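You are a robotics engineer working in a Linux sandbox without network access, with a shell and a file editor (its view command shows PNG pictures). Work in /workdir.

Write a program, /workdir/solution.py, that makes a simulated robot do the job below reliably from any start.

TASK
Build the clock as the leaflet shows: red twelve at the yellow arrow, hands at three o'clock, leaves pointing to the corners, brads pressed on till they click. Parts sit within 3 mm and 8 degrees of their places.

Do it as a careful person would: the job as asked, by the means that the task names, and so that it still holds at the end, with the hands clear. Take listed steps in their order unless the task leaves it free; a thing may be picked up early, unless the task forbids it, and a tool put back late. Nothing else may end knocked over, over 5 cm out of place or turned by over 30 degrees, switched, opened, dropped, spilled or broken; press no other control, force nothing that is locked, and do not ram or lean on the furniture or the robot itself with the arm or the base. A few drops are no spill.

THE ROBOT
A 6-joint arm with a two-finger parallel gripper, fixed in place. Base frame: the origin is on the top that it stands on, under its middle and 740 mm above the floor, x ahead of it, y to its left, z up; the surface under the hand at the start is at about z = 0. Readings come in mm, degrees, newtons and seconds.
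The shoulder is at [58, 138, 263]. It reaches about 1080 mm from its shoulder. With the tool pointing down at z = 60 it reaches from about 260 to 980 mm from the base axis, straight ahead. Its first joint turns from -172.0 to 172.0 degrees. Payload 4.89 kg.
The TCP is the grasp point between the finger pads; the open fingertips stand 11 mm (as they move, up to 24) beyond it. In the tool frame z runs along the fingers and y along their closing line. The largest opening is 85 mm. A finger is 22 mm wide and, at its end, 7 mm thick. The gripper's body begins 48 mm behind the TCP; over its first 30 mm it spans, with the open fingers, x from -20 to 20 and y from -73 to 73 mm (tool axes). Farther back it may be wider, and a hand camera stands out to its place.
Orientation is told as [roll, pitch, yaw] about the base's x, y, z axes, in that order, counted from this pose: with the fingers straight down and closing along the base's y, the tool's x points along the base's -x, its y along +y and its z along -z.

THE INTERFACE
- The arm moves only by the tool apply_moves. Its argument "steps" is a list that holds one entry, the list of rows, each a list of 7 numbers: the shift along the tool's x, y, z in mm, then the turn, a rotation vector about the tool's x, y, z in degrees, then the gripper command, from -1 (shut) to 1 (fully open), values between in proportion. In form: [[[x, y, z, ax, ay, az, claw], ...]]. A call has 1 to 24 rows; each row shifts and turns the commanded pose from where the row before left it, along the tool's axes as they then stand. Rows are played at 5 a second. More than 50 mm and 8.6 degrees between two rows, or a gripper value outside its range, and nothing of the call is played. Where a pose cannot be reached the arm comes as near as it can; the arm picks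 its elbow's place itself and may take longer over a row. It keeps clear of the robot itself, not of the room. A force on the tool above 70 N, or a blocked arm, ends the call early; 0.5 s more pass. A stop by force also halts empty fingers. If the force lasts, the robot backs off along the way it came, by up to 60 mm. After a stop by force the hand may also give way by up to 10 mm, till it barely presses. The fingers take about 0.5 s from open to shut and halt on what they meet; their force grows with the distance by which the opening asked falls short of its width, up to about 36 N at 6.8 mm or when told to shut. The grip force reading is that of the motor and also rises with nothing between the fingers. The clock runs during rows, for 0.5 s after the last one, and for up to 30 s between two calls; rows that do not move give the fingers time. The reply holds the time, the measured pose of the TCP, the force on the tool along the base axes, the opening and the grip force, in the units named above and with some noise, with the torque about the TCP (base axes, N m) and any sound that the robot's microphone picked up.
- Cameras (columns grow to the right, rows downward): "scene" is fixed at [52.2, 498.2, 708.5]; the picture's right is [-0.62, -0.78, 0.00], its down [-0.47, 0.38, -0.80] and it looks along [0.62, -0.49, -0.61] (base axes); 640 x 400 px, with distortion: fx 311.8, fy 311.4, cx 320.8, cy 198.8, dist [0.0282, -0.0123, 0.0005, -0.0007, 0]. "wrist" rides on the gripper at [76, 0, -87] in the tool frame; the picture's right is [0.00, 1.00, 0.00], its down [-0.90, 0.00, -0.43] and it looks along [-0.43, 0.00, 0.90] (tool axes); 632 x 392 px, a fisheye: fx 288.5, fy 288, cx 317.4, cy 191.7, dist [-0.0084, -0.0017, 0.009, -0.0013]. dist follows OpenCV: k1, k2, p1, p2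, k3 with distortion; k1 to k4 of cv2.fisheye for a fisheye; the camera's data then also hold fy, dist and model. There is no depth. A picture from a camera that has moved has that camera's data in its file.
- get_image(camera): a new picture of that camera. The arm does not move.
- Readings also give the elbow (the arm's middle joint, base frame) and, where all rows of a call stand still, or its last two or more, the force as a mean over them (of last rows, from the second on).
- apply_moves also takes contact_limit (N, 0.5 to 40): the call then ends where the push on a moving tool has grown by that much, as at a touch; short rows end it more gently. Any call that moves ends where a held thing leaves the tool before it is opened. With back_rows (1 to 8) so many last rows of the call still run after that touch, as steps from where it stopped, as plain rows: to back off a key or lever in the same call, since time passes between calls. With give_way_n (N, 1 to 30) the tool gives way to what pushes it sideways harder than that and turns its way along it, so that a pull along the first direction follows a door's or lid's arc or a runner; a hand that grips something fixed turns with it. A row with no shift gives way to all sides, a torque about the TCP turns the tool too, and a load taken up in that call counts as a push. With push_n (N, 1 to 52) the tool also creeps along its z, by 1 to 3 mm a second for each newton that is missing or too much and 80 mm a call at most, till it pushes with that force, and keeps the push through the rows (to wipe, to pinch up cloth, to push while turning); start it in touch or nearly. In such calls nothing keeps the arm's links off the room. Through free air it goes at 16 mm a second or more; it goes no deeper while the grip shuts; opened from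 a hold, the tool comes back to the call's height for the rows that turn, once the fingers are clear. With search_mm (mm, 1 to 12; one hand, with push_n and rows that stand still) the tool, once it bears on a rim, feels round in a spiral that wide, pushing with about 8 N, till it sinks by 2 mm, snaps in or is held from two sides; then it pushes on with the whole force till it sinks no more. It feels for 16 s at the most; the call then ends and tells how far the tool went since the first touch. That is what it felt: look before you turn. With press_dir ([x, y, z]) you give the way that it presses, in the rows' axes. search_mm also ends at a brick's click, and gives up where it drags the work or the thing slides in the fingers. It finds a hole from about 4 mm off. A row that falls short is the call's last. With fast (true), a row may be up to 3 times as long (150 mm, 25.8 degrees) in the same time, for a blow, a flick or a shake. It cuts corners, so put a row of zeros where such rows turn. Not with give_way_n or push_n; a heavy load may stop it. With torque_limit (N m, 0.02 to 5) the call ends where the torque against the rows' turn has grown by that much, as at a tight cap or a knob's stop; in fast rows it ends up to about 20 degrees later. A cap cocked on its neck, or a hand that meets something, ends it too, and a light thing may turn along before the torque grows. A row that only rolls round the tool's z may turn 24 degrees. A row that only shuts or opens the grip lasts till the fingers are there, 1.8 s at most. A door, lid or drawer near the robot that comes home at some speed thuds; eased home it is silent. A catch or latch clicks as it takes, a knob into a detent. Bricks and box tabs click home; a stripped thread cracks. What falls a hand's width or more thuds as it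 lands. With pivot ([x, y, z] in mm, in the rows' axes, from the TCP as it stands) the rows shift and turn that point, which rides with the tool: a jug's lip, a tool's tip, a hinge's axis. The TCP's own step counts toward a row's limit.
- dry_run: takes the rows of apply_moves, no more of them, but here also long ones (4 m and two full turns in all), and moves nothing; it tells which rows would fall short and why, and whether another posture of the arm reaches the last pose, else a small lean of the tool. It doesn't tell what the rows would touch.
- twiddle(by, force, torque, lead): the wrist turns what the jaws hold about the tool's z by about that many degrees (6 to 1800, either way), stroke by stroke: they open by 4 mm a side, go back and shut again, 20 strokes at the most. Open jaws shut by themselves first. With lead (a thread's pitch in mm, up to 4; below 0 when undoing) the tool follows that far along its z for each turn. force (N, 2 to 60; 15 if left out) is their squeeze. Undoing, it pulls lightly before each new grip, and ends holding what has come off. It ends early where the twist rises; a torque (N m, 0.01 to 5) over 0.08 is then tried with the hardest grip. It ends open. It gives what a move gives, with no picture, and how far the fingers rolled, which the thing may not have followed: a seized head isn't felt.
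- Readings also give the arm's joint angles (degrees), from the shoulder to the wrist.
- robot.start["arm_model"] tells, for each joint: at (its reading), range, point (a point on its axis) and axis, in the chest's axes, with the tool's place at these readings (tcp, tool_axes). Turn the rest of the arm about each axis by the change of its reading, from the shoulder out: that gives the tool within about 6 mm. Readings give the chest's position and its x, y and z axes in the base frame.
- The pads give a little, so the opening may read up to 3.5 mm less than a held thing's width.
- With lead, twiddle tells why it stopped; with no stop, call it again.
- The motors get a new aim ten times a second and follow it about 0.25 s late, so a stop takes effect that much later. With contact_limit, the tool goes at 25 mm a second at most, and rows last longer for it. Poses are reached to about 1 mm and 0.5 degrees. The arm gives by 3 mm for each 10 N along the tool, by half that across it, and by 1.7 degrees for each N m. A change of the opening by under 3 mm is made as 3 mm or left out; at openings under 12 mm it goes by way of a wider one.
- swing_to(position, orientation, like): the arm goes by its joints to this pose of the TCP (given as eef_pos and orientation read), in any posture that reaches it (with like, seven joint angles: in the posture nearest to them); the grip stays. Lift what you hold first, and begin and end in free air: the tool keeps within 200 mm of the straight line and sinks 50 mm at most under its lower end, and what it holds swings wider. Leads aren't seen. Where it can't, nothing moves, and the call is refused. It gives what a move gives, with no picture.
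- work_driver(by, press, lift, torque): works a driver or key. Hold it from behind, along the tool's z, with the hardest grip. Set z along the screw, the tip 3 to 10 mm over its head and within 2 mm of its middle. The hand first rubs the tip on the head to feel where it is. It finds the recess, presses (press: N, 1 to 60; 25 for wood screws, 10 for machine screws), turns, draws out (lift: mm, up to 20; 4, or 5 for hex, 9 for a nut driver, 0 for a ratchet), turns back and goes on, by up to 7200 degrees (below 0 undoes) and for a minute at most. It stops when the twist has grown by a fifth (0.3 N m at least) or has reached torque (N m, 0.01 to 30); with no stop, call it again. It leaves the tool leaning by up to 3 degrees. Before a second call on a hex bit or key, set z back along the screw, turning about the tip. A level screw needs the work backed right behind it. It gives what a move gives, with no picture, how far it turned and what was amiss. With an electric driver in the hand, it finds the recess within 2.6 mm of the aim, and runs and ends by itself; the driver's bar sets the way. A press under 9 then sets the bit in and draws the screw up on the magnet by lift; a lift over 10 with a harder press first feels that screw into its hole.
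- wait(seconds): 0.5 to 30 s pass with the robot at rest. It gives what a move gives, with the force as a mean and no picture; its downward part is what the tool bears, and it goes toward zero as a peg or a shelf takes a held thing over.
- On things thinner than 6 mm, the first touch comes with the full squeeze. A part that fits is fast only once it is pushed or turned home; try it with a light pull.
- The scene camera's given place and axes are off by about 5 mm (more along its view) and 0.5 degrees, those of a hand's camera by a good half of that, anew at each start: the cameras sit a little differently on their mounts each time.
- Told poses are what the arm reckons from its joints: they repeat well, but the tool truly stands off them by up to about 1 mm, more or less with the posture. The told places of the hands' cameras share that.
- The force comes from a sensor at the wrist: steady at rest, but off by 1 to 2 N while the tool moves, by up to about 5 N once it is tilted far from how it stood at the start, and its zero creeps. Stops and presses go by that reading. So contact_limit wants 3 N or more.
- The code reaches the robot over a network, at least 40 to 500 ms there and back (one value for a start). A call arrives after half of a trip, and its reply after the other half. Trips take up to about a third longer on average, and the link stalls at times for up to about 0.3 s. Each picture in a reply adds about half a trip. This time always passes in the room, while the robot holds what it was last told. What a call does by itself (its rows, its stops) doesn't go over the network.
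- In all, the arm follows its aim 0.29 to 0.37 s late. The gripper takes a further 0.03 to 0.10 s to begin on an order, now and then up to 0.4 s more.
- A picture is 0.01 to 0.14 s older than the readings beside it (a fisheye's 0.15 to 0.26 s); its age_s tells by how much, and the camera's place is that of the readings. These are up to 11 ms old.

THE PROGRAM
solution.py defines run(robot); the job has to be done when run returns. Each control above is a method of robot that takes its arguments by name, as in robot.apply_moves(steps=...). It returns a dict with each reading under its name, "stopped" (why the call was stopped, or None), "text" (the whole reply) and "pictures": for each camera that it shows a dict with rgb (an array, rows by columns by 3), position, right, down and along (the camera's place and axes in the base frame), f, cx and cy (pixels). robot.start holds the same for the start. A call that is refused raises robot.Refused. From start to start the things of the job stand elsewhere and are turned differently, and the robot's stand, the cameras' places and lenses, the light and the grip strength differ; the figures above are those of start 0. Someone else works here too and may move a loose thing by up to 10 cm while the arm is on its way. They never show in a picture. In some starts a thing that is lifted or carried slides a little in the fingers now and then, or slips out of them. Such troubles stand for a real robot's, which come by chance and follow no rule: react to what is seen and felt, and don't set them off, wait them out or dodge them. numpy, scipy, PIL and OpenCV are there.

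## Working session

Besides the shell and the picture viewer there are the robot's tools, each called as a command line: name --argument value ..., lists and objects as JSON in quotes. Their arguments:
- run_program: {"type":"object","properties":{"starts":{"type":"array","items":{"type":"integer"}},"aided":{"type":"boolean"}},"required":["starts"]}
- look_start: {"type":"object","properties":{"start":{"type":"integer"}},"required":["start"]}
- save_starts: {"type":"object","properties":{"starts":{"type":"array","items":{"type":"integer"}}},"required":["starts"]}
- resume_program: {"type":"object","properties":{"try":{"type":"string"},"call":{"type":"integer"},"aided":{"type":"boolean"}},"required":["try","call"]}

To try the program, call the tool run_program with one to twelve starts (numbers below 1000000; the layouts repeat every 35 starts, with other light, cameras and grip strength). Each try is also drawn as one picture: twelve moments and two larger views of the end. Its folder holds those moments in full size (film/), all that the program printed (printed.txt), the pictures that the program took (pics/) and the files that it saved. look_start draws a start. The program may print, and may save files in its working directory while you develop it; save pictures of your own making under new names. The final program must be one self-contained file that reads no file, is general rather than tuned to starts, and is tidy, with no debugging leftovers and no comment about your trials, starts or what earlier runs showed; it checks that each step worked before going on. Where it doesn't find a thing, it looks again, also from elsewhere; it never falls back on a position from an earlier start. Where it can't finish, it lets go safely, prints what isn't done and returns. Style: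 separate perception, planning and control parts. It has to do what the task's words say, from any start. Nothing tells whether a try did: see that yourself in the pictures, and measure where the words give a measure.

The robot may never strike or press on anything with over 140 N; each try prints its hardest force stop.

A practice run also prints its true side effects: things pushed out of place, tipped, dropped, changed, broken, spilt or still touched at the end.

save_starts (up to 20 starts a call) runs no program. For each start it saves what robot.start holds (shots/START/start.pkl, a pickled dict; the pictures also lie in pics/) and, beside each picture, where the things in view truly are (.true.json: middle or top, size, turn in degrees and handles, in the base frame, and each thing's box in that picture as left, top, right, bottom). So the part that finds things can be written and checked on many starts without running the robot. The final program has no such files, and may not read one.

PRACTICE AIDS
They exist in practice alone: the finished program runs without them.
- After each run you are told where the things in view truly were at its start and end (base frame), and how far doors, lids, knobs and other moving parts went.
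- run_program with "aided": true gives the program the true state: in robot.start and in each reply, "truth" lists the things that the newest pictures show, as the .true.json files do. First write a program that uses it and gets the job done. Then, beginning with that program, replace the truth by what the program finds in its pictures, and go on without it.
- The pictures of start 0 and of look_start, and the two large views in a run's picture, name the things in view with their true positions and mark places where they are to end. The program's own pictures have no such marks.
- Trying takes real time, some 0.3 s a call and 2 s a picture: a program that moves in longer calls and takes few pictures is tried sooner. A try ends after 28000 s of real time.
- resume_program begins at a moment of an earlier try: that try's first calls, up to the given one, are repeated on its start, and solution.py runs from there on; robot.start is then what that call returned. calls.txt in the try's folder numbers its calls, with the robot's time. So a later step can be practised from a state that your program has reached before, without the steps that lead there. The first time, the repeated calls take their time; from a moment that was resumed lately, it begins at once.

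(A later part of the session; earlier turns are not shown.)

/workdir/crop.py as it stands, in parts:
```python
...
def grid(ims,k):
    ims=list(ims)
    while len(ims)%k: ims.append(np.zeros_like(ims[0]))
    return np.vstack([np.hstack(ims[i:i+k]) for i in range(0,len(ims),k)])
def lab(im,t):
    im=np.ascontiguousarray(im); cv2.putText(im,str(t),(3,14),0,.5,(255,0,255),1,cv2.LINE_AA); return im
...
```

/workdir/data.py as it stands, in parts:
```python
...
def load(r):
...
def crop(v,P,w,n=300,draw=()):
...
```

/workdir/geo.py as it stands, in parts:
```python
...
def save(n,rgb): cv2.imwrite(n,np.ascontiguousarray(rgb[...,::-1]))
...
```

```bash
cd /workdir && cat src/a_geometry.py src/b_hand.py
```

```text
import cv2
import numpy as np
from scipy import ndimage
from scipy.spatial.transform import Rotation

# ======================================================================================
# Geometry.  Lengths are in mm, angles in degrees, poses are 4 x 4 matrices.
# ======================================================================================

X, Y, Z = np.eye(3)
TOOL_DOWN = np.diag([-1.0, 1.0, -1.0])


def unit(v):
    v = np.asarray(v, float)
    return v / (np.linalg.norm(v, axis=-1, keepdims=True) + 1e-12)


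def turn(axis, degrees):
    return Rotation.from_rotvec(unit(axis) * np.radians(degrees)).as_matrix()


def turn_onto(a, b):
    """The smallest rotation that takes direction a to direction b."""
    axis = np.cross(a, b)
    if np.linalg.norm(axis) < 1e-9:
        axis = np.cross(a, X if abs(unit(a)[0]) < 0.9 else Y)
    return turn(axis, angle(a, b))


def angle(a, b):
    return np.degrees(np.arccos(np.clip(np.sum(unit(a) * unit(b), axis=-1), -1, 1)))


def heading(v):
    return np.degrees(np.arctan2(v[1], v[0]))


def wrap(degrees):
    return (degrees + 180) % 360 - 180


def pose(position=(0, 0, 0), rotation=None):
    T = np.eye(4)
    T[:3, 3] = position
    if rotation is not None:
        T[:3, :3] = rotation
    return T


def invert(T):
    return pose(-T[:3, :3].T @ T[:3, 3], T[:3, :3].T)


def apply(T, points):
    return np.asarray(points, float) @ T[:3, :3].T + T[:3, 3]


def shifted(T, offset):
    return pose(T[:3, 3] + offset, T[:3, :3])


def nudged(T, change):
    """T shifted by change[:3] and turned about its own origin by the vector change[3:]."""
    return pose(T[:3, 3] + change[:3],
                Rotation.from_rotvec(np.radians(change[3:6])).as_matrix() @ T[:3, :3])


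def turn_between(A, B):
    """The rotation vector, in A's axes, that leads from pose A to pose B."""
    return np.degrees(Rotation.from_matrix(A[:3, :3].T @ B[:3, :3]).as_rotvec())


def blend(A, B, share):
    rotation = Rotation.from_rotvec(np.radians(turn_between(A, B)) * share).as_matrix()
    return pose(A[:3, 3] + share * (B[:3, 3] - A[:3, 3]), A[:3, :3] @ rotation)


def distance(A, B):
    return np.linalg.norm(A[:3, 3] - B[:3, 3])


def sphere_directions(count):
    height = 1 - 2 * (np.arange(count) + 0.5) / count
    around = np.arange(count) * np.pi * (3 - np.sqrt(5))
    radius = np.sqrt(1 - height ** 2)
    return np.stack([radius * np.cos(around), radius * np.sin(around), height], axis=1)


# ======================================================================================
# Shapes: triangle meshes that can tell which of their edges a camera sees.
# ======================================================================================

def lathe(profile, sides=24, at=(0, 0, 0)):
    """Triangles of a body of revolution; the (radius, height) profile runs bottom to top."""
    around = np.linspace(0, 2 * np.pi, sides + 1)
    stretch = 2 / (1 + np.cos(np.pi / sides))
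    rings = [np.stack([stretch * r * np.cos(around), stretch * r * np.sin(around),
                       np.full(sides + 1, float(h))], axis=1) for r, h in profile]
    triangles = []
    for low, high in zip(rings, rings[1:]):
        triangles += [np.stack([low[:-1], low[1:], high[1:]], axis=1),
                      np.stack([low[:-1], high[1:], high[:-1]], axis=1)]
    return np.concatenate(triangles) + at


def sheet(corners):
    """Triangles of a flat polygon that is star-shaped about its mean, corners anticlockwise."""
    corners = np.asarray(corners, float)
    middle = np.broadcast_to(corners.mean(axis=0), corners.shape)
    return np.stack([middle, corners, np.roll(corners, -1, axis=0)], axis=1)


def prism(outline, bottom, top):
    low = np.array([(x, y, bottom) for x, y in outline], float)
    high = low + (top - bottom) * Z
    next_low, next_high = np.roll(low, -1, axis=0), np.roll(high, -1, axis=0)
    return np.concatenate([sheet(high), sheet(low[::-1]),
                           np.stack([low, next_low, next_high], axis=1),
                           np.stack([low, next_high, high], axis=1)])


def box(low, high):
    return prism([(low[0], low[1]), (high[0], low[1]), (high[0], high[1]), (low[0], high[1])],
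                 low[2], high[2])


def hidden_behind(triangles, eye, points, slack=0.6):
    """Which points have one of the triangles between them and the eye."""
    a, b, c = (triangles[:, k] - eye for k in range(3))
    volume = np.einsum("ij,ij->i", a, np.cross(b, c))
    sides = np.stack([np.cross(b, c), np.cross(c, a), np.cross(a, b)])
    sides = (sides / np.where(np.abs(volume) < 1e-6, np.inf, volume)[:, None]).astype(np.float32)
    rays = (points - eye).astype(np.float32)
    u, v, w = (rays @ side.T for side in sides)
    beyond = 1 + slack / np.linalg.norm(rays, axis=1, keepdims=True)
    return ((u > 0) & (v > 0) & (w > 0) & (u + v + w > beyond)).any(axis=1)


class Shape:
    """A mesh made of pieces; `plain` pieces only hide things and have no edges to look for."""

    CREASE = 50

    def __init__(self, pieces, plain=(), spacing=1.6):
        pieces = [self._without_slivers(piece) for piece in pieces]
        self.triangles = np.concatenate(pieces + [self._without_slivers(p) for p in plain])
        self.normals = self._normals(self.triangles)
        samples = [self._edge_samples(piece, spacing) for piece in pieces]
        self.points, self.tangents, self.left, self.right, self.inward, self.lengths = (
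            np.concatenate(column) for column in zip(*samples))
        self.piece = np.concatenate([np.full(len(s[0]), k) for k, s in enumerate(samples)])
        self.crease = angle(self.left, self.right) > self.CREASE
        self.vertices = np.unique(self.triangles.reshape(-1, 3).round(2), axis=0)

    @staticmethod
    def _normals(triangles):
        return unit(np.cross(triangles[:, 1] - triangles[:, 0], triangles[:, 2] - triangles[:, 0]))

    @classmethod
    def _without_slivers(cls, triangles):
        return triangles[np.linalg.norm(cls._normals(triangles), axis=1) > 0.5]

    @classmethod
    def _edge_samples(cls, triangles, spacing):
        edges = {}
        for triangle, normal in zip(triangles.round(4) + 0.0, cls._normals(triangles)):
            for k in range(3):
                ends = tuple(sorted([tuple(triangle[k]), tuple(triangle[k - 1])]))
                edges.setdefault(ends, []).append((normal, triangle[k - 2]))
        rows = []
        for ends, faces in edges.items():
            a, b = np.array(ends)
            left, right = faces[0][0], faces[1][0] if len(faces) > 1 else -faces[0][0]
            if left @ right > 0.9995:
                continue
            length = np.linalg.norm(b - a)
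            count = max(1, round(length / spacing))
            inward = unit(faces[0][1] - (a + b) / 2)
            rows += [(a + (b - a) * (k + 0.5) / count, (b - a) / length, left, right, inward,
                      length / count) for k in range(count)]
        return [np.array(column) for column in zip(*rows)]

    def visible_edges(self, eye):
        """Indices of the edge samples that show from the eye, and which are on a contour."""
        sight = eye - self.points
        left = np.einsum("ij,ij->i", self.left, sight) > 0
        right = np.einsum("ij,ij->i", self.right, sight) > 0
        contour = left != right
        index = np.flatnonzero(contour | (self.crease & left))
        index = index[~hidden_behind(self.triangles, eye, self.points[index])]
        return index, contour[index]
# ======================================================================================
# The robot's hand and stand.
# ======================================================================================

WIDEST = 85.0
CAMERA_PLACE = np.array([76.0, 0.0, -87.0])
HAND_BODY = [((-20, -73, -95), (20, 73, -48)), ((-56, -42, -160), (42, 42, -88)),
             ((42, -20, -125), (100, 20, -78))]


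def fingertip(opening):
    """How far the fingertips stand beyond the TCP."""
    return np.interp(opening, [0, 15, 30, 43, 60, 72, 85], [24, 24.2, 23.3, 21.8, 18.8, 15.6, 11])


def both_sides(low, high):
    return [(low, high), ((low[0], -high[1], low[2]), (high[0], -low[1], high[2]))]


def finger_pads(opening):
    half, tip = opening / 2, fingertip(opening)
    return both_sides((-11, half, tip - 38), (11, half + 7, tip))


def finger_links(opening):
    half, tip = opening / 2, fingertip(opening)
    return (both_sides((-14, half, tip - 58), (14, half + 28, tip - 38))
            + both_sides((-20, half, tip - 75), (20, min(73, half + 48), tip - 52)))


def stand_triangles():
    """The plate that the arm stands on, its shoulder and the camera mast."""
    return np.concatenate([box((-125, -222, 0), (153, 155, 101)),
                           lathe([(70, 0), (70, 330), (0, 330)], at=(60, 0, 0)),
                           lathe([(50, 0), (50, 900), (0, 900)], at=(-85, -171, 0))])
```

```bash
cd /workdir && cat src/e_kinematics.py src/f_space.py src/g_arm.py
```

```text
class Kinematics:
    """Forward and inverse kinematics for many poses at once, from the robot's own arm model."""

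    MARGIN = np.array([5, 5, 2.5, 5, 5, 7])

    def __init__(self, start):
        model = start["arm_model"]
        chest = pose(start["chest position"], np.array(start["chest axes"]).T)
        self.used = np.flatnonzero(np.linalg.norm(model["axis"], axis=1) > 0.5)
        self.axes = unit(np.array(model["axis"])[self.used]) @ chest[:3, :3].T
        self.points = apply(chest, np.array(model["point"])[self.used])
        self.home = np.array(model["at"])[self.used]
        self.limits = np.array(model["range"])[self.used]
        self.tool = chest @ pose(model["tcp"], np.array(model["tool_axes"]).T)

    def forward(self, joints):
        """Tool poses, and a point on and the direction of each joint's axis."""
        T = np.tile(np.eye(4), (len(joints), 1, 1))
        points, axes = [], []
        for axis, point, change in zip(self.axes, self.points, (joints - self.home).T):
            points.append(T[:, :3, :3] @ point + T[:, :3, 3])
            axes.append(T[:, :3, :3] @ axis)
            step = np.tile(np.eye(4), (len(joints), 1, 1))
            step[:, :3, :3] = Rotation.from_rotvec(np.radians(change)[:, None] * axis).as_matrix()
            step[:, :3, 3] = point - step[:, :3, :3] @ point
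            T = T @ step
        return T @ self.tool, np.stack(points, axis=1), np.stack(axes, axis=1)

    def inverse(self, tools):
        """Joint angles for tool poses, in the posture of the start, and which are in reach."""
        joints = np.tile(self.home, (len(tools), 1))
        offset, at_home = (tools[:, :3, 3] - self.points[0]).T, self.tool[:3, 3] - self.points[0]
        swing = heading(offset) - heading(at_home)
        joints[:, 0] += swing
        joints[:, -1] += wrap(swing - yaw_of(tools) + yaw_of(self.tool))
        low, high = self.limits[:, 0] + self.MARGIN, self.limits[:, 1] - self.MARGIN
        lever = 250.0
        for _ in range(24):
            now, points, axes = self.forward(joints)
            twist = Rotation.from_matrix(tools[:, :3, :3] @ now[:, :3, :3].transpose(0, 2, 1))
            error = np.hstack([tools[:, :3, 3] - now[:, :3, 3], lever * twist.as_rotvec()])
            if np.abs(error).max() < 0.2:
                break
            J = np.concatenate([np.cross(axes, now[:, None, :3, 3] - points), lever * axes], axis=2)
            step = np.degrees(np.linalg.solve(J @ J.transpose(0, 2, 1) + 60 * np.eye(6),
                                              J @ error[..., None])[..., 0])
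            joints += step / np.maximum(1, np.abs(step).max(axis=1, keepdims=True) / 20)
            joints[:, :-1] = np.clip(joints[:, :-1], low[:-1], high[:-1])
        joints[:, -1] = wrap(joints[:, -1])
        in_range = (joints[:, -1] > low[-1]) & (joints[:, -1] < high[-1])
        return joints, in_range & (np.abs(error).max(axis=1) < 1)


def yaw_of(tools):
    """The turn of tool poses about their own axis, counted from the upright pose."""
    R = tools[..., :3, :3] @ TOOL_DOWN
    return np.degrees(np.arctan2(R[..., 1, 0] - R[..., 0, 1], R[..., 0, 0] + R[..., 1, 1]))


def tool_pose(position, yaw, direction=-Z):
    """A tool that points in a direction and is turned by yaw about it."""
    return pose(position, turn_onto(-Z, direction) @ turn(Z, yaw) @ TOOL_DOWN)
class HeightMap:
    """The workplace as a map of heights, to test tool poses against."""

    ORIGIN, SIZE = np.array([-400.0, -1000.0]), (2000, 1700)
    COARSE = 5
    TALL = 2000.0

    def __init__(self):
        self.heights = np.zeros(self.SIZE, np.float32)
        self._widened = {}

    def copy(self):
        other = HeightMap()
        other.heights = self.heights.copy()
        return other

    def add(self, triangles):
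        """Raises the map to the highest corner of each triangle."""
        corners = (triangles[..., :2] - self.ORIGIN).round().astype(np.int32)
        low = np.clip(corners.min(axis=(0, 1)), 0, None)
        high = np.clip(corners.max(axis=(0, 1)) + 1, low, None)
        region = self.heights[low[1]:high[1], low[0]:high[0]]
        if region.size:
            layer, tops = np.zeros_like(region), triangles[..., 2].max(axis=1)
            for k in np.argsort(tops):
                cv2.fillConvexPoly(layer, corners[k] - low, float(tops[k]))
            np.maximum(region, layer, out=region)
        self._widened.clear()

    def at(self, points, margin=0):
        """The greatest height within the margin of each point."""
        cell = 1 if margin < 8 else self.COARSE
        if margin not in self._widened:
            heights = self.heights
            if cell > 1:
                heights = cv2.dilate(heights, np.ones((cell, cell), np.uint8))
                heights = np.ascontiguousarray(heights[cell // 2::cell, cell // 2::cell])
            size = 2 * round(margin / cell) + 1
            self._widened[margin] = cv2.dilate(
                heights, cv2.getStructuringElement(cv2.MORPH_ELLIPSE, (size, size)))
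        heights = self._widened[margin]
        index = ((points[..., :2] - self.ORIGIN + 0.5) / cell).astype(int)
        return heights[np.clip(index[..., 1], 0, heights.shape[0] - 1),
                       np.clip(index[..., 0], 0, heights.shape[1] - 1)]

    def clearance(self, tools, points, margin):
        """For each tool pose, how high the lowest of these points on the tool stays."""
        placed = points @ tools[:, :3, :3].transpose(0, 2, 1) + tools[:, None, :3, 3]
        return (placed[..., 2] - self.at(placed, margin)).min(axis=1)


def box_points(low, high, spacing):
    ticks = [np.linspace(a, b, 2 + int((b - a) / spacing)) for a, b in zip(low, high)]
    points = np.stack(np.meshgrid(*ticks), axis=-1).reshape(-1, 3)
    return points[(np.isclose(points, low) | np.isclose(points, high)).any(axis=1)]


def pad_points(opening):
    return np.concatenate([box_points(*pad, 4) for pad in finger_pads(opening)])


def hand_points(opening):
    return np.concatenate([box_points(*part, 16) for part in finger_links(opening) + HAND_BODY])


class Planner:
    """Chooses tool poses that the arm reaches without touching anything, and ways to them."""

    TRAVEL_HEIGHT = 135
    LINK_RADIUS = 62

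    def __init__(self, kinematics):
        self.kinematics = kinematics

    def arm_clear(self, tools, space, opening):
        """Which poses are in reach with the hand's body and the arm's links clear; the joints."""
        good = space.clearance(tools, hand_points(opening), 10) > 5
        joints = np.tile(self.kinematics.home, (len(tools), 1))
        if good.any():
            joints[good], reached = self.kinematics.inverse(tools[good])
            points = self.kinematics.forward(joints[good])[1]
            elbow, wrist = points[:, 2], points[:, 3]
            behind = [tools[good, :3, 3] - length * tools[good, :3, 2] for length in (190, 245)]
            links = np.stack([wrist + share * (elbow - wrist) for share in (0, 0.2, 0.4)]
                             + [points[:, 4]] + behind, axis=1)
            room = links[..., 2] - space.at(links, self.LINK_RADIUS)
            good[good] = reached & (room.min(axis=1) > self.LINK_RADIUS)
        return good, joints

    def pose_clear(self, tools, space, opening, gap):
        """As arm_clear, with the fingertips at least the gap above everything."""
        good, joints = self.arm_clear(tools, space, opening)
        return good & (space.clearance(tools, pad_points(opening), 5) > gap), joints

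    def sweep(self, start, goal):
        """Poses from start to goal, turning the way round that the last joint allows."""
        joints = self.kinematics.inverse(np.array([start, goal]))[0]
        swing = joints[1] - joints[0]
        spin = swing[0] - swing[-1]
        spin += wrap(yaw_of(goal) - yaw_of(start) - spin)
        lean = angle(start[:3, 2], goal[:3, 2])
        count = int(max(distance(start, goal) / 36, np.hypot(spin, lean) / 6.5)) + 1
        return np.array([tool_pose(start[:3, 3] + share * (goal[:3, 3] - start[:3, 3]),
                                   yaw_of(start) + share * spin,
                                   start[:3, 2] + share * (goal[:3, 2] - start[:3, 2]))
                         for share in np.linspace(0, 1, count + 1)[1:]])

    def route(self, start, goal, space, opening, gap):
        """A free way between two poses: straight, over the top, or by way of the middle."""
        def lifted(T, height):
            return shifted(T, max(0, height - T[2, 3]) * Z)

        def middle(T, height):
            outward = unit((T[:3, 3] - self.kinematics.points[0]) * (1, 1, 0))
            position = (self.kinematics.points[0] + 400 * outward) * (1, 1, 0) + height * Z
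            return tool_pose(position, yaw_of(T))

        height = self.TRAVEL_HEIGHT
        ways = [[], [lifted(start, height), lifted(goal, height)]]
        for height in (height, height + 70, height + 200):
            up, down = lifted(start, height), lifted(goal, height)
            ways += [[up, down], [up, middle(up, height), down], [up, middle(down, height), down],
                     [up, middle(up, height), middle(down, height), down],
                     [middle(up, height), middle(down, height)]]
        ends = np.array([start, goal])
        least = min(gap, space.clearance(ends, pad_points(opening), 5).min() - 2)
        for stations in ways:
            stations = [start] + stations + [goal]
            way = np.concatenate([self.sweep(a, b) for a, b in zip(stations, stations[1:])])
            between = way[[distance(T, start) > 20 and distance(T, goal) > 20 for T in way]]
            joints, reached = self.kinematics.inverse(way)
            if not reached[1:].all() or np.abs(np.diff(joints, axis=0)).max(initial=0) > 40:
                continue
            if len(between) == 0 or self.pose_clear(between, space, opening, least)[0].all():
                return way
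        return None

    def viewpoint(self, target, reach, space, opening, gap, now, wish=None, unlike=()):
        """A tool pose from which the hand camera sees the target from about that far.

        wish is the line of sight that is preferred; those in unlike are to be avoided."""
        candidates, costs, sights = [], [], []
        for yaw in np.arange(-180, 180, 15.0):
            forward, left = turn(Z, yaw) @ X, turn(Z, yaw) @ Y
            for pitch, roll in ((0, 0), (12, 0), (25, 0), (40, 0), (-14, 0), (-28, 0), (-42, 0),
                                (0, 20), (0, -20), (-20, 20), (-20, -20), (20, 20), (20, -20)):
                direction = -Z + np.tan(np.radians(pitch)) * forward + np.tan(np.radians(roll)) * left
                T = tool_pose((0, 0, 0), yaw, direction)
                for slant, longer in ((28, 1), (10, 1), (22, 1.25), (0, 1.25), (10, 1.6)):
                    sight = T[:3, :3] @ turn(Y, -slant) @ Z
                    position = target - longer * reach * sight - T[:3, :3] @ CAMERA_PLACE
                    candidates.append(shifted(T, position))
                    sights.append(sight)
                    costs.append(np.hypot(pitch, roll) / 30 + 4 * (longer - 1) + (28 - slant) / 60)
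        candidates, costs, sights = np.array(candidates), np.array(costs), np.array(sights)
        costs += np.abs(wrap(yaw_of(candidates) - yaw_of(now))) / 250
        costs += np.clip(angle(sights, -Z) - 45, 0, None) / 8
        if wish is not None:
            costs += angle(sights, wish) / 12
        for other in unlike:
            costs += np.clip(42 - angle(sights, other), 0, None) / 8
        for back in (25, 45, 70):
            blocker = target - back * sights
            costs += 3 * (space.at(blocker) > blocker[:, 2] + 2)
        order = np.argsort(costs)
        for batch in np.array_split(order, 12):
            good = self.pose_clear(candidates[batch], space, opening, gap)[0]
            yield from candidates[batch[good]]
class Arm:
    """Plays lists of tool poses on the robot and keeps its latest readings."""

    ROWS_PER_CALL = 24
    STEP, TURN = 46.0, 8.2

    def __init__(self, robot):
        self.robot = robot
        self.reply = robot.start
        self.claw = float(np.clip(2 * robot.start["opening"] / WIDEST - 1, -1, 1))

    @property
    def tool(self):
        rotation = Rotation.from_euler("xyz", self.reply["orientation"], degrees=True)
        return pose(self.reply["eef_pos"], rotation.as_matrix() @ TOOL_DOWN)

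    @property
    def opening(self):
        return self.reply["opening"]

    @property
    def force(self):
        return np.array(self.reply["force"])

    @property
    def stopped(self):
        return self.reply["stopped"]

    def rows(self, poses, step=STEP):
        """The rows that lead from the present pose through these, each within the limits."""
        rows, last = [], self.tool
        for goal in poses:
            start = last
            count = int(max(distance(start, goal) / step,
                            np.linalg.norm(turn_between(start, goal)) / self.TURN)) + 1
            for k in range(1, count + 1):
                T = blend(start, goal, k / count)
                shift = last[:3, :3].T @ (T[:3, 3] - last[:3, 3])
                rows.append([*map(float, shift), *map(float, turn_between(last, T)), self.claw])
                last = T
        return rows

    def still(self, count):
        return [[0.0] * 6 + [self.claw]] * count

    def play(self, rows, **options):
        """Plays the rows; False if the robot stopped on the way."""
        for first in range(0, len(rows), self.ROWS_PER_CALL):
            self.reply = self.robot.apply_moves(steps=[rows[first:first + self.ROWS_PER_CALL]],
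                                                **options)
            if self.stopped:
                return False
        return True

    def move(self, poses, step=STEP, rest=2, **options):
        return self.play(self.rows(poses, step) + self.still(rest), **options)

    def set_opening(self, opening):
        self.claw = float(np.clip(2 * opening / WIDEST - 1, -1, 1))
        return self.play(self.still(4))
```

```bash
cd /workdir && cat eng.py data.py crop.py geo.py tl.py mini.py
```

```text
import sys; sys.path.insert(0,'/workdir/src')
from a_geometry import *
CAMERA_ON_TOOL=None
class View:
    def __init__(s,p,tool=None,opening=85.):
        axes=np.array([p['right'],p['down'],p['along']],float).T
        s.told=pose(p['position'],Rotation.from_matrix(axes).as_matrix()); s.T=s.told
        s.f=np.array([p['f'],p['fy']]); s.c=np.array([p['cx'],p['cy']]); s.k=np.array(p['dist']); s.rgb=p['rgb']; s.tool=tool; s.opening=opening
        r,g,b=np.moveaxis(s.rgb.astype(np.float32),2,0)
        L=cv2.GaussianBlur((r+g+b)/3,(0,0),.5); s.feat=np.dstack([L,cv2.GaussianBlur(r-g,(0,0),.8),cv2.GaussianBlur((r+g)/2-b,(0,0),.8)])
    def lens(s,Q):
        r=np.hypot(Q[...,0],Q[...,1])+1e-9; t=np.arctan2(r,Q[...,2]); t2=t*t; k=s.k
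        return Q[...,:2]*(t*(1+t2*(k[0]+t2*(k[1]+t2*(k[2]+t2*k[3]))))/r)[...,None]*s.f+s.c
    def proj(s,P): return s.lens(apply(invert(s.T),P))
    def fingers(s):
        h=s.opening/2; tip=tip_of(s.opening)
        B=[]
        for sg in (-1,1):
            for lo,hi in (((-11.5,h-1,tip-38),(11.5,h+9,tip+.8)),((-20,h-2,-90),(20,h+42,tip-33))):
                ys=sorted([sg*lo[1],sg*hi[1]]); B.append(box((lo[0],ys[0],lo[2]),(hi[0],ys[1],hi[2])))
        B.append(box((-22,-40,-100),(24,40,-46)))
        return apply(s.tool,np.concatenate(B))
def tip_of(o): return np.interp(o,[0,15,30,43,60,72,85],[24,24.2,23.3,21.8,18.8,15.6,11])
def sample(img,uv):
    sh=uv.shape[:-1]; m=uv.reshape(-1,uv.shape[-2],2).astype(np.float32)
    return cv2.remap(img,m,None,cv2.INTER_CUBIC,borderMode=cv2.BORDER_REPLICATE).reshape(sh+img.shape[2:])
def align(shape,views,place,x,prior,widths=(4,2.5,1.5,1,.8),g0=4.,ret=False):
    """place(x,view)->pose of the part in camera axes"""
    x=np.array(x,float); x0=x.copy(); prior=np.asarray(prior,float)
    for w in widths:
        s=np.arange(-np.ceil(3*w+1),np.ceil(3*w+1)+.1,.5)
        Js=[];Gs=[];Ws=[];info=[]
        for vi,v in enumerate(views):
            M=place(x,v); eye=invert(M)[:3,3]
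            idx,con=shape.visible_edges(eye); P=shape.points[idx]
            Q=apply(M,P); uv=v.lens(Q)
            ok=(uv[:,0]>5)&(uv[:,0]<626)&(uv[:,1]>4)&(uv[:,1]<387)&(np.linalg.norm(uv-v.c,axis=1)<305)
            ok&=~hidden_behind(v.fingers(),v.T[:3,3],apply(v.T,Q))
            idx,P,uv=idx[ok],P[ok],uv[ok]
            if not len(P): continue
            t=v.lens(apply(M,P+shape.tangents[idx]*.1))-uv; ln=np.linalg.norm(t,axis=1)*10*shape.lengths[idx]; t=unit(t); n=np.stack([t[:,1],-t[:,0]],1)
            J=np.stack([((v.lens(apply(place(x+e*1e-3,v),P))-uv)*n).sum(1)*1e3 for e in np.eye(len(x))],1)
            pts=uv[:,None]+s[None,:,None]*n[:,None]
            prof=sum(sample(v.feat,pts+k*t[:,None]) for k in (-1,0,1))/3
            g=np.linalg.norm(prof[:,2:]-prof[:,:-2],axis=2)
            a,b,c=g[:,:-2],g[:,1:-1],g[:,2:]
            peak=(b>a)&(b>=c); off=np.where(peak,(a-c)/(2*(a-2*b+c)-1e-9),0)*.5
            Gs.append(np.stack([s[2:-2]+off,peak*b*b/(b*b+g0*g0)],0)); Js.append(J); Ws.append(np.minimum(ln/3,1)); info.append((vi,idx,uv,n))
        J=np.concatenate(Js); S,G=np.concatenate(Gs,1); W=np.concatenate(Ws); G=G**2
        d=np.zeros(len(x))
        for it in range(6):
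            e=S-(J@d)[:,None]; p=G*np.exp(-.5*(e/w)**2); m=p.sum(1); mu=(p*S).sum(1)/(m+1e-9); wt=W*m/(m+.25)/w**2
            d=np.linalg.solve(J.T@(J*wt[:,None])+np.diag(1/prior**2),J.T@(wt*mu)+(x0-x)/prior**2)
        x=x+d
    score=(W*p.max(1)).sum()/W.sum()
    if ret: return x,score,info,mu-J@d,wt
    return x,score
from eng import *
from crop import save,bright,grid,lab
import pickle,os
eyes=np.array([[60,67.6,0],[98,27,0],[98,-27,0],[60,-67.6,0],[108,-74.6,0],[108,74.6,0]],float)
def eyelet(at,ri=3.5,ro=6.25): return lathe([(ro,0),(ri,0)],16,at)
PLQ=Shape([eyelet(e) for e in eyes]+[lathe([(43,6),(0,6)],64),sheet([(-130,-95,0),(130,-95,0),(130,95,0),(-130,95,0)])],spacing=3)
def load(r):
    o,M,T,st=pickle.load(open(f'runs/{r}/shots.pkl','rb'))
    V={}
    for x in o: V.setdefault(x[0],[]).append(View(*x[1:]))
    plq=[t for t in T if t['name'].startswith('clock')][0]
    P0=pose([*plq['centre'][:2],28],turn(Z,plq['yaw']))
    def place(x,v): return invert(v.told@nudged(np.eye(4),x[6:12]))@nudged(P0,x[:6])
    x,sc=align(PLQ,V['cal'],place,np.zeros(12),[5,5,5,.2,.2,2,4,4,4,.5,.5,.5],widths=(8,6,4,2.5,1.5,1,.8))
    print(r,x.round(2),round(sc,2))
    for L in V.values():
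        for v in L: v.T=v.told@nudged(np.eye(4),x[6:12])
    return V,M,T,nudged(P0,x[:6])
def crop(v,P,w,n=300,draw=()):
    P=np.array(P,float); d=unit(P-v.T[:3,3]); ex=np.cross(d,Z); ex=unit(ex if np.linalg.norm(ex)>.05 else -v.T[:3,0]); ey=np.cross(ex,d)
    a=(np.arange(n)+.5)/n*w-w/2; G=P+a[None,:,None]*ex-a[:,None,None]*ey
    im=bright(cv2.remap(v.rgb,v.proj(G).astype(np.float32),None,cv2.INTER_CUBIC)).copy()
    for sh,T in draw:
        e=v.T[:3,3]; Q=apply(T,sh.points[sh.visible_edges(apply(invert(T),e))[0]]) if hasattr(sh,'points') else apply(T,sh)
        Q=e+(Q-e)*(((P-e)@d)/((Q-e)@d))[:,None]-P
        for q in Q: cv2.circle(im,(int((q@ex/w+.5)*n*8-4),int((-q@ey/w+.5)*n*8-4)),7,(255,0,255),-1,cv2.LINE_AA,3)
    return im
from geo import *
def persp(c,P,w,n=400,img=None):
    """virtual pinhole view centred on P, w mm wide"""
    P=np.array(P,float); d=P-c.p; d/=np.linalg.norm(d)
    ex=np.cross(d,[0,0,1.]); 
    if np.linalg.norm(ex)<.1: ex=-c.R[0]
    ex/=np.linalg.norm(ex); ey=np.cross(ex,d)
    return c.ortho(P,ex,ey,w,w,w/n-1e-9,img)
def grid(ims,k):
    ims=list(ims)
    while len(ims)%k: ims.append(np.zeros_like(ims[0]))
    return np.vstack([np.hstack(ims[i:i+k]) for i in range(0,len(ims),k)])
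def lab(im,t):
    im=np.ascontiguousarray(im); cv2.putText(im,str(t),(3,14),0,.5,(255,0,255),1,cv2.LINE_AA); return im
def bright(im,g=.7): return (255*(im/255.)**g).astype(np.uint8)
import numpy as np, cv2, json, pickle
class Cam:
    def __init__(s,p):
        s.p=np.array(p['position'],float)
        R=np.array([p['right'],p['down'],p['along']],float)
        u,_,vt=np.linalg.svd(R); s.R=u@vt
        s.fx=p['f']; s.fy=p.get('fy',p['f']); s.cx=p['cx']; s.cy=p['cy']
        s.d=np.array(p.get('dist',[0]*5),float); s.fish=p.get('model')=='fisheye'
        s.rgb=p.get('rgb')
    def proj(s,P):
        P=np.asarray(P,float); Q=(P-s.p)@s.R.T
        x,y,z=Q[...,0],Q[...,1],Q[...,2]
        if s.fish:
            r=np.hypot(x,y)+1e-9; t=np.arctan2(r,z); t2=t*t; k=s.d
            td=t*(1+t2*(k[0]+t2*(k[1]+t2*(k[2]+t2*k[3]))))
            a,b=x/r*td,y/r*td
        else:
            z=np.maximum(z,1e-3); x=x/z;y=y/z;r2=x*x+y*y;k=s.d
            g=1+r2*(k[0]+r2*(k[1]+r2*k[4]))
            a=x*g+2*k[2]*x*y+k[3]*(r2+2*x*x); b=y*g+k[2]*(r2+2*y*y)+2*k[3]*x*y
        return np.stack([s.fx*a+s.cx,s.fy*b+s.cy],-1)
    def ray(s,uv):
        uv=np.asarray(uv,float); a=(uv[...,0]-s.cx)/s.fx; b=(uv[...,1]-s.cy)/s.fy; k=s.d
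        if s.fish:
            td=np.hypot(a,b)+1e-9; t=td.copy()
            for _ in range(8):
                t2=t*t; t=td/(1+t2*(k[0]+t2*(k[1]+t2*(k[2]+t2*k[3]))))
            v=np.stack([a/td*np.sin(t),b/td*np.sin(t),np.cos(t)],-1)
        else:
            x,y=a.copy(),b.copy()
            for _ in range(8):
                r2=x*x+y*y; g=1+r2*(k[0]+r2*(k[1]+r2*k[4]))
                x=(a-2*k[2]*x*y-k[3]*(r2+2*x*x))/g; y=(b-k[2]*(r2+2*y*y)-2*k[3]*x*y)/g
            v=np.stack([x,y,np.ones_like(x)],-1); v/=np.linalg.norm(v,axis=-1,keepdims=True)
        return v@s.R
    def onz(s,uv,z):
        d=s.ray(uv); return s.p+d*((z-s.p[2])/d[...,2])[...,None]
    def ortho(s,o,ex,ey,w,h,res,img=None):
        """picture of plane: centre o, ex right, ey up"""
        img=s.rgb if img is None else img
        X,Y=np.meshgrid((np.arange(int(w/res))+.5)*res-w/2,h/2-(np.arange(int(h/res))+.5)*res)
        P=np.asarray(o,float)+X[...,None]*np.asarray(ex,float)+Y[...,None]*np.asarray(ey,float)
        uv=s.proj(P).astype(np.float32)
        return cv2.remap(img,uv[...,0],uv[...,1],cv2.INTER_CUBIC)
def load(png):
    p=json.load(open(png[:-4]+'.json')); p['rgb']=cv2.imread(png)[...,::-1].copy(); return Cam(p)
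def save(n,rgb): cv2.imwrite(n,np.ascontiguousarray(rgb[...,::-1]))
def tri(rays):
    A=np.zeros((3,3));b=np.zeros(3)
    for p,d in rays:
        M=np.eye(3)-np.outer(d,d);A+=M;b+=M@p
    return np.linalg.solve(A,b)
import json,pickle,numpy as np
def things(i):
    seen={}
    for c in ['scene','wrist']:
      for t in json.load(open(f'shots/{i}/pics/000_{c}.true.json'))['things']:
        seen[(t['name'],tuple(t['centre']))]=t
    return list(seen.values())
if __name__=='__main__':
  for i in range(40):
    T=things(i)
    s=pickle.load(open(f'shots/{i}/start.pkl','rb'))
    p=[t for t in T if t['name']=='clock plaque'][0]
    a=np.radians(p['yaw']+45*0); 
    print(i,len(T),'plq',p['centre'],p['yaw'],'eef',s['eef_pos'],s['orientation'],'chest',s['chest position'],'cam',s['pictures']['scene']['position'], s['pictures']['wrist']['f'])
    print('     ',[(t['name'].split()[0]+t['name'].split()[-1][:2],t['tilt'],t['foot_top_z'][0]) for t in T if t['tilt']>2])
import numpy as np, cv2
from scipy.spatial.transform import Rotation as Rot
R0=np.diag([-1.,1,-1])
def rot_of(o): return Rot.from_euler('xyz',o,degrees=True).as_matrix()@R0
class Arm:
    def __init__(s,robot):
        s.r=robot; s.last=robot.start; s.p=np.array(s.last['eef_pos'],float); s.R=rot_of(s.last['orientation']); s.g=1.0
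    def go(s,p,R=None,g=None,step=45,**kw):
        p=np.array(p,float); R=s.R if R is None else R
        if g is not None: s.g=g
        rv=Rot.from_matrix(s.R.T@R).as_rotvec()
        n=max(1,int(np.ceil(max(np.linalg.norm(p-s.p)/step,np.degrees(np.linalg.norm(rv))/8))))
        rows=[];d=(p-s.p)/n;Rc=s.R
        for i in range(n):
            rows.append([*map(float,Rc.T@d),*map(float,np.degrees(rv)/n),s.g]); Rc=Rc@Rot.from_rotvec(rv/n).as_matrix()
        rows.append([0,0,0,0,0,0,s.g])
        for i in range(0,len(rows),24):
            s.last=s.r.apply_moves(steps=[rows[i:i+24]],**kw)
        s.p=p;s.R=R
        if s.last['stopped']: print('go',p.round(1),s.last['stopped'])
        return s.last
def cam_pose(c,along,down):
    along=np.array(along,float);along/=np.linalg.norm(along);down=np.array(down,float);down-=along*(down@along);down/=np.linalg.norm(down)
    Cb=np.array([np.cross(down,along),down,along]).T
    Ct=np.array([[0,1,0],[-.9016,0,-.4327],[-.4327,0,.9016]]).T
    R=Cb@Ct.T; u,_,vt=np.linalg.svd(R);R=u@vt
    return np.array(c)-R@np.array([76,0,-87.]),R
```

```bash
cd /workdir && cat dev_head.py dev_collect.py dev_x.py t.py && ls v | head -80 && ls runs/009_start56 runs/009_start56/film | head -40
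```

```text
import pickle,time
def truth_of(r):
    T=r.get('truth') or []; return T['things'] if isinstance(T,dict) else T
def run(robot):
    arm=Arm(robot); K=Kinematics(robot.start); P=Planner(K); out=[]
    T=truth_of(robot.start)
    ring=[t for t in T if t['name'].startswith('cream')][0]; plq=[t for t in T if t['name'].startswith('clock')][0]
    M=pose((0,0,0),turn(Z,ring['yaw']-40)); M[:3,3]=np.array([*ring['centre'][:2],0])-235*M[:3,0]-10*M[:3,1]
    S=HeightMap(); S.add(stand_triangles()); S.add(apply(M,box((-500,-200,0),(500,300,45))))
    S.add(apply(pose([*plq['centre'][:2],0],turn(Z,plq['yaw'])),box((-130,-95,0),(130,95,63))))
    for k in range(16): S.add(apply(M,box((-220,210+10*k,0),(220,380,17.3*(k+1)))))
    S.add(apply(M,box((-900,430,0),(900,900,2000))))
    def pic(name):
        r=robot.get_image(camera='wrist'); out.append((name,r['pictures']['wrist'],arm.tool,arm.opening))
    def go(G):
        w=P.route(arm.tool,G,S,85,25)
        if w is None: print('no route',G[:3,3].round()); return False
        if not arm.move(w): print('stopped',arm.stopped)
        e=distance(arm.tool,G)
        if e>4: print('off',G[:3,3].round(),round(e,1),turn_between(arm.tool,G).round(1),arm.reply['joint angles'])
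        return True
    def view(name,target,reach,wish=None,unlike=()):
        for n,G in enumerate(P.viewpoint(np.array(target,float),reach,S,85,15,arm.tool,wish,unlike)):
            if go(G): pic(name); return
            if n>3: break
        print('no view',name,target)
import pickle,time
def truth_of(r):
    T=r.get('truth') or []; return T['things'] if isinstance(T,dict) else T
def run(robot):
    arm=Arm(robot); K=Kinematics(robot.start); P=Planner(K); out=[]
    T=truth_of(robot.start)
    ring=[t for t in T if t['name'].startswith('cream')][0]; plq=[t for t in T if t['name'].startswith('clock')][0]
    M=pose((0,0,0),turn(Z,ring['yaw']-40)); M[:3,3]=np.array([*ring['centre'][:2],0])-235*M[:3,0]-10*M[:3,1]
    S=HeightMap(); S.add(stand_triangles()); S.add(apply(M,box((-500,-200,0),(500,300,45))))
    S.add(apply(pose([*plq['centre'][:2],0],turn(Z,plq['yaw'])),box((-130,-95,0),(130,95,63))))
    for k in range(16): S.add(apply(M,box((-220,210+10*k,0),(220,380,17.3*(k+1)))))
    S.add(apply(M,box((-900,430,0),(900,900,2000))))
    def pic(name):
        r=robot.get_image(camera='wrist'); out.append((name,r['pictures']['wrist'],arm.tool,arm.opening))
    def go(G):
        w=P.route(arm.tool,G,S,85,25)
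        if w is None: print('no route',G[:3,3].round()); return False
        if not arm.move(w): print('stopped',arm.stopped)
        e=distance(arm.tool,G)
        if e>4: print('off',G[:3,3].round(),round(e,1),turn_between(arm.tool,G).round(1),arm.reply['joint angles'])
        return True
    def view(name,target,reach,wish=None,unlike=()):
        for n,G in enumerate(P.viewpoint(np.array(target,float),reach,S,85,15,arm.tool,wish,unlike)):
            if go(G): pic(name); return
            if n>3: break
        print('no view',name,target)
    arm.move([shifted(arm.tool,(335-arm.tool[2,3])*Z)])
    for az in (30,-10,-50):
        go(tool_pose(K.points[0]*(1,1,0)+turn(Z,az)@X*420+335*Z,az)); pic('over')
    pl=np.array([*plq['centre'][:2],28.]); az=heading(pl)
    for yaw,z,tilt in ((-120,115,0),(-90,150,25),(-40,150,0),(0,150,30),(40,115,0),(90,150,25),(120,115,0)):
        d=turn(Z,az+yaw)@turn(Y,-tilt)@-Z
        if go(tool_pose(pl-d*(z-28),az+yaw,d)): pic('cal')
    for y,xs in ((-70,(300,120,-120,-330)),(70,(-420,-270,-120,120,270,420)),(215,(420,290,150,0,-150,-290,-420))):
        for x in xs: view('survey',apply(M,(x,y,10)),235,-Z+.15*M[:3,1])
    for i,t in enumerate(T):
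        if t['tilt']>5 or t['name'].startswith(('wooden','white','cream')):
            c=np.array(t['centre']); view('c%d'%i,c,135)
            if out[-1][0]=='c%d'%i: view('c%d'%i,c,135,None,[c-np.array(out[-1][1]['position'])])
    pickle.dump((out,M,T,robot.start),open('shots.pkl','wb'))
import pickle
def run(robot):
    arm=Arm(robot); K=Kinematics(robot.start); P=Planner(K)
    arm.move([shifted(arm.tool,60*Z)]); arm.move(P.sweep(arm.tool,tool_pose((420,-150,250),-30)))
    S=HeightMap(); S.add(stand_triangles()); rng=np.random.default_rng(0); out=[]
    T0=arm.tool
    def row(A,B): return [*map(float,A[:3,:3].T@(B[:3,3]-A[:3,3])),*map(float,turn_between(A,B)),1.]
    while len(out)<700:
        az=rng.uniform(-105,45); r=rng.uniform(160,330); d=unit(-Z+np.r_[rng.normal(0,.45,2),0])
        u=turn(Z,az)@X
        G=tool_pose(u*r+(60,0,rng.uniform(30,200)),az+rng.uniform(-170,140),d)
        ok,j=P.arm_clear(G[None],S,50)
        if not ok[0]: continue
        A=tool_pose(u*430+(60,0,220),az-20); B=shifted(G,u*170+40*Z)
        w=P.sweep(A,B); mid=w[len(w)//2]
        r=robot.dry_run(steps=[[row(T0,A),row(A,mid),row(mid,B),row(B,G)]])
        out.append((G,j[0],r['text']))
    pickle.dump((out,robot.start),open('dry.pkl','wb'))
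from lib import *
import pickle,re,collections
out,st=pickle.load(open('runs/011_start5/dry.pkl','rb')); K=Kinematics(st)
def lab(t):
    if 'every row' in t: return 'ok'
    m=re.match(r'would fall short: row ([\d, ]+) \(row \d+: ([^;]*);',t); return m.group(1)+':'+m.group(2)
L=[lab(o[2]) for o in out]; print(collections.Counter(L))
G=np.array([o[0] for o in out]); J=np.array([o[1] for o in out]); _,pts,ax=K.forward(J)
def seg(P,a,b):
    d=(b-a)[:,None]; t=np.clip(((P-a[:,None])*d).sum(-1)/(d*d).sum(-1),0,1); return np.linalg.norm(P-a[:,None]-t[...,None]*d,axis=-1).min(1)
H=hand_points(85)@G[:,:3,:3].transpose(0,2,1)+G[:,None,:3,3]
W=np.stack([G[:,:3,3]-l*G[:,:3,2] for l in (170,205,245,280)]+[pts[:,4]],1)
sh=pts[:,1]; up=pts[:,2]+131*ax[:,1]
F=dict(hs=seg(H,pts[:,0],sh+10*ax[:,1]),hu=seg(H,sh,up),ws=seg(W,pts[:,0],sh),wu=seg(W,sh,up),hf=seg(H,pts[:,2],pts[:,3]),w1=seg(pts[:,3:4],pts[:,0],sh),hb=seg(H,pts[:,0]*(1,1,0),pts[:,0]))
ok=np.array([l=='ok' for l in L]); bad=np.array([l.startswith('4:') for l in L])
for k,v in F.items(): print(k,np.percentile(v[ok],[0,1,5]).round())
np.set_printoptions(suppress=True)
th=dict(hs=0,hu=0,ws=0,wu=0)
rest=bad.copy()
for k,t in (('hu',80),('hs',80),('wu',118),('ws',118),('hf',60)):
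    print(k,t,'catches',(rest&(F[k]<t)).sum(),'loses',(ok&(F[k]<t)).sum()); rest&=~(F[k]<t)
for i in np.flatnonzero(rest)[:20]: print(L[i],G[i,:3,3].round(),J[i].round(),{k:int(v[i]) for k,v in F.items()},re.search('short by [^;)]*',out[i][2]).group(0))
print(rest.sum())
a.png
b.png
c.png
s0.png
s1.png
s12.png
s16.png
s4.png
s8.png
runs/009_start56:
calls.txt
film
film.png
pics
printed.txt
shots.pkl
solution.py

runs/009_start56/film:
00_0s.png
01_14s.png
02_27s.png
03_43s.png
04_54s.png
05_66s.png
06_78s.png
07_90s.png
08_102s.png
09_116s.png
10_133s.png
11_147s.png
```

View /workdir/start0/pics/000_scene.png

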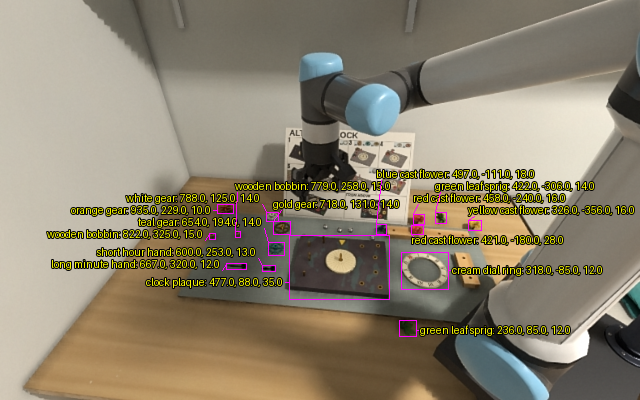

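View /workdir/start0/pics/000_wrist.png

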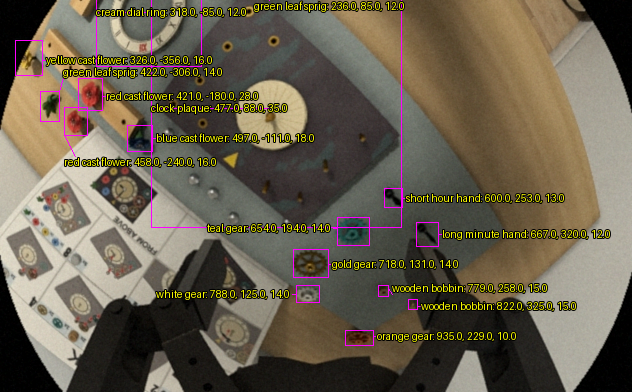

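```bash
cd /workdir && cat > t.py <<'E'
from data import *
for r in ['007_start5','007_start10','008_start0','008_start28','009_start56','009_start69','009_start46','009_start41','009_start50','009_start64']:
    V,M,T,P=load(r); print({k:len(v) for k,v in V.items()})
    if r=='008_start0': print(T[0]); print([(i,t['name'],t['centre'],t['tilt']) for i,t in enumerate(T)])
E
python3 t.py; cat dev_orbit.py | tail -12
```

```text
007_start5 [ 0.57  0.27  0.36  0.08  0.16  0.    4.77 -1.29  6.9  -0.31 -0.02 -0.01] 0.76
{'over': 3, 'cal': 7, 'survey': 14}
007_start10 [-0.6  -0.21  0.01  0.01  0.04  0.08  0.12 -0.98 -1.05 -0.26 -0.02  0.28] 0.77
{'over': 3, 'cal': 7, 'survey': 14}
008_start0 [ 0.21 -0.28  0.1  -0.12 -0.12  0.2   1.1  -2.4  -6.94 -0.04  0.21  0.08] 0.79
{'cal': 7, 'blue cast flower13': 6, 'green leaf sprig14': 8, 'green leaf sprig15': 8, 'survey': 14}
{'name': 'clock plaque', 'centre': [477.0, 88.0, 35.0], 'size': [260.0, 190.0, 54.0], 'yaw': -135.0, 'tilt': 0, 'foot_top_z': [8.0, 63.0]}
[(0, 'clock plaque', [477.0, 88.0, 35.0], 0), (1, 'cream dial ring', [318.0, -85.0, 12.0], 0), (2, 'short hour hand', [600.0, 253.0, 13.0], 0), (3, 'long minute hand', [667.0, 320.0, 12.0], 0), (4, 'gold gear', [718.0, 131.0, 14.0], 0), (5, 'teal gear', [654.0, 194.0, 14.0], 0), (6, 'orange gear', [935.0, 229.0, 10.0], 9), (7, 'wooden bobbin', [822.0, 325.0, 15.0], 0), (8, 'white gear', [788.0, 125.0, 14.0], 0), (9, 'wooden bobbin', [779.0, 258.0, 15.0], 0), (10, 'red cast flower', [421.0, -180.0, 28.0], 0), (11, 'yellow cast flower', [326.0, -356.0, 16.0], 0), (12, 'red cast flower', [458.0, -240.0, 16.0], 0), (13, 'blue cast flower', [497.0, -111.0, 18.0], 55), (14, 'green leaf sprig', [236.0, 85.0, 12.0], 172), (15, 'green leaf sprig', [422.0, -306.0, 14.0], 90)]
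008_start28 [ 0.39  0.42 -0.38  0.03 -0.04 -0.17  3.48  0.35  0.1  -0.03 -0.09  0.62] 0.75
{'cal': 7, 'yellow cast flower11': 6, 'blue cast flower13': 6, 'green leaf sprig14': 8, 'green leaf sprig15': 8, 'survey': 14}
009_start56 [-0.14  0.12 -0.35  0.07 -0.04 -0.06  0.72 -3.59 -4.17 -0.15 -0.05  0.21] 0.68
{'over': 3, 'cal': 6, 'survey': 17, 'c1': 2, 'c7': 2, 'c8': 2, 'c9': 2, 'c12': 2, 'c15': 2}
009_start69 [-0.83 -1.47  0.02 -0.06  0.04  0.04 -0.32 -1.07  2.21 -0.29 -0.25 -0.21] 0.77
{'over': 3, 'cal': 7, 'survey': 17, 'c1': 2, 'c7': 2, 'c8': 2, 'c9': 2, 'c10': 2}
009_start46 [ 0.7   1.01 -0.34  0.13  0.12 -0.06  2.71  0.27 -4.69 -0.01 -0.07  0.18] 0.76
{'over': 3, 'cal': 6, 'survey': 17, 'c1': 2, 'c7': 2, 'c8': 2, 'c9': 2, 'c10': 2, 'c11': 2}
009_start41 [-0.14 -0.58 -0.32  0.14 -0.14  0.29  0.35  3.04 -4.94 -0.13  0.13 -0.22] 0.75
{'over': 3, 'cal': 6, 'survey': 17, 'c1': 2, 'c7': 2, 'c8': 2, 'c9': 2}
009_start50 [ 0.59 -0.57 -0.41 -0.09 -0.    0.38  1.75  0.49 -1.6  -0.34  0.09 -0.18] 0.79
{'over': 3, 'cal': 6, 'survey': 17, 'c1': 2, 'c7': 2, 'c8': 2, 'c9': 2, 'c10': 2, 'c12': 2, 'c15': 2}
009_start64 [-0.38  0.97  0.4  -0.17 -0.05  0.21  0.73 -1.56  3.08  0.16 -0.18  0.22] 0.76
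{'over': 3, 'cal': 6, 'survey': 17, 'c1': 2, 'c7': 2, 'c8': 2, 'c9': 2, 'c12': 2, 'c15': 2}
    S.heights[S.heights==45]=34; S._widened.clear()
    def orbit(name,p,n=6,el=(50,15)):
        for k in range(n):
            a=360*k/n-170; e=el[k%2]
            view(name,p,150,turn(Z,a)@turn(Y,-e)@-Z)
    for i,t in enumerate(T):
        nm=t['name']
        if 'leaf' in nm: orbit(nm+str(i),t['centre'],8,(50,35))
        elif 'flower' in nm and (t['tilt']>5 or 'blue' in nm): orbit(nm+str(i),t['centre'],6,(50,25))
    for y,xs in ((-30,(420,300,170,0,-170,-300,-420)),(185,(-420,-290,-150,0,150,290,420))):
        for x in xs: view('survey',apply(M,(x,y,10)),235,-Z+.15*M[:3,1])
    pickle.dump((out,M,T,robot.start),open('shots.pkl','wb'))
```

```bash
cd /workdir && cat > t.py <<'E'
from data import *
ims=[]
for r in ['008_start0','008_start28']:
    V,M,T,P=load(r)
    for k in V:
        if 'leaf' in k:
            i=int(k[-2:]); print(k,T[i])
            ims+=[lab(crop(v,T[i]['centre'],64,200),r[-2:]+k[-2:]) for v in V[k]][:8]
save('v/a.png',grid(ims,8))
E
python3 t.py
```

```text
008_start0 [ 0.21 -0.28  0.1  -0.12 -0.12  0.2   1.1  -2.4  -6.94 -0.04  0.21  0.08] 0.79
green leaf sprig14 {'name': 'green leaf sprig', 'centre': [236.0, 85.0, 12.0], 'size': [34.0, 44.0, 28.0], 'yaw': -71.0, 'tilt': 172, 'foot_top_z': [-4.0, 29.0]}
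green leaf sprig15 {'name': 'green leaf sprig', 'centre': [422.0, -306.0, 14.0], 'size': [34.0, 44.0, 28.0], 'yaw': 5.0, 'tilt': 90, 'foot_top_z': [-11.0, 40.0]}
008_start28 [ 0.39  0.42 -0.38  0.03 -0.04 -0.17  3.48  0.35  0.1  -0.03 -0.09  0.62] 0.75
green leaf sprig14 {'name': 'green leaf sprig', 'centre': [173.0, -193.0, 26.0], 'size': [34.0, 44.0, 28.0], 'yaw': 135.0, 'tilt': 0, 'foot_top_z': [12.0, 40.0]}
green leaf sprig15 {'name': 'green leaf sprig', 'centre': [212.0, -268.0, 15.0], 'size': [34.0, 44.0, 28.0], 'yaw': 96.0, 'tilt': 40, 'foot_top_z': [-13.0, 42.0]}
```

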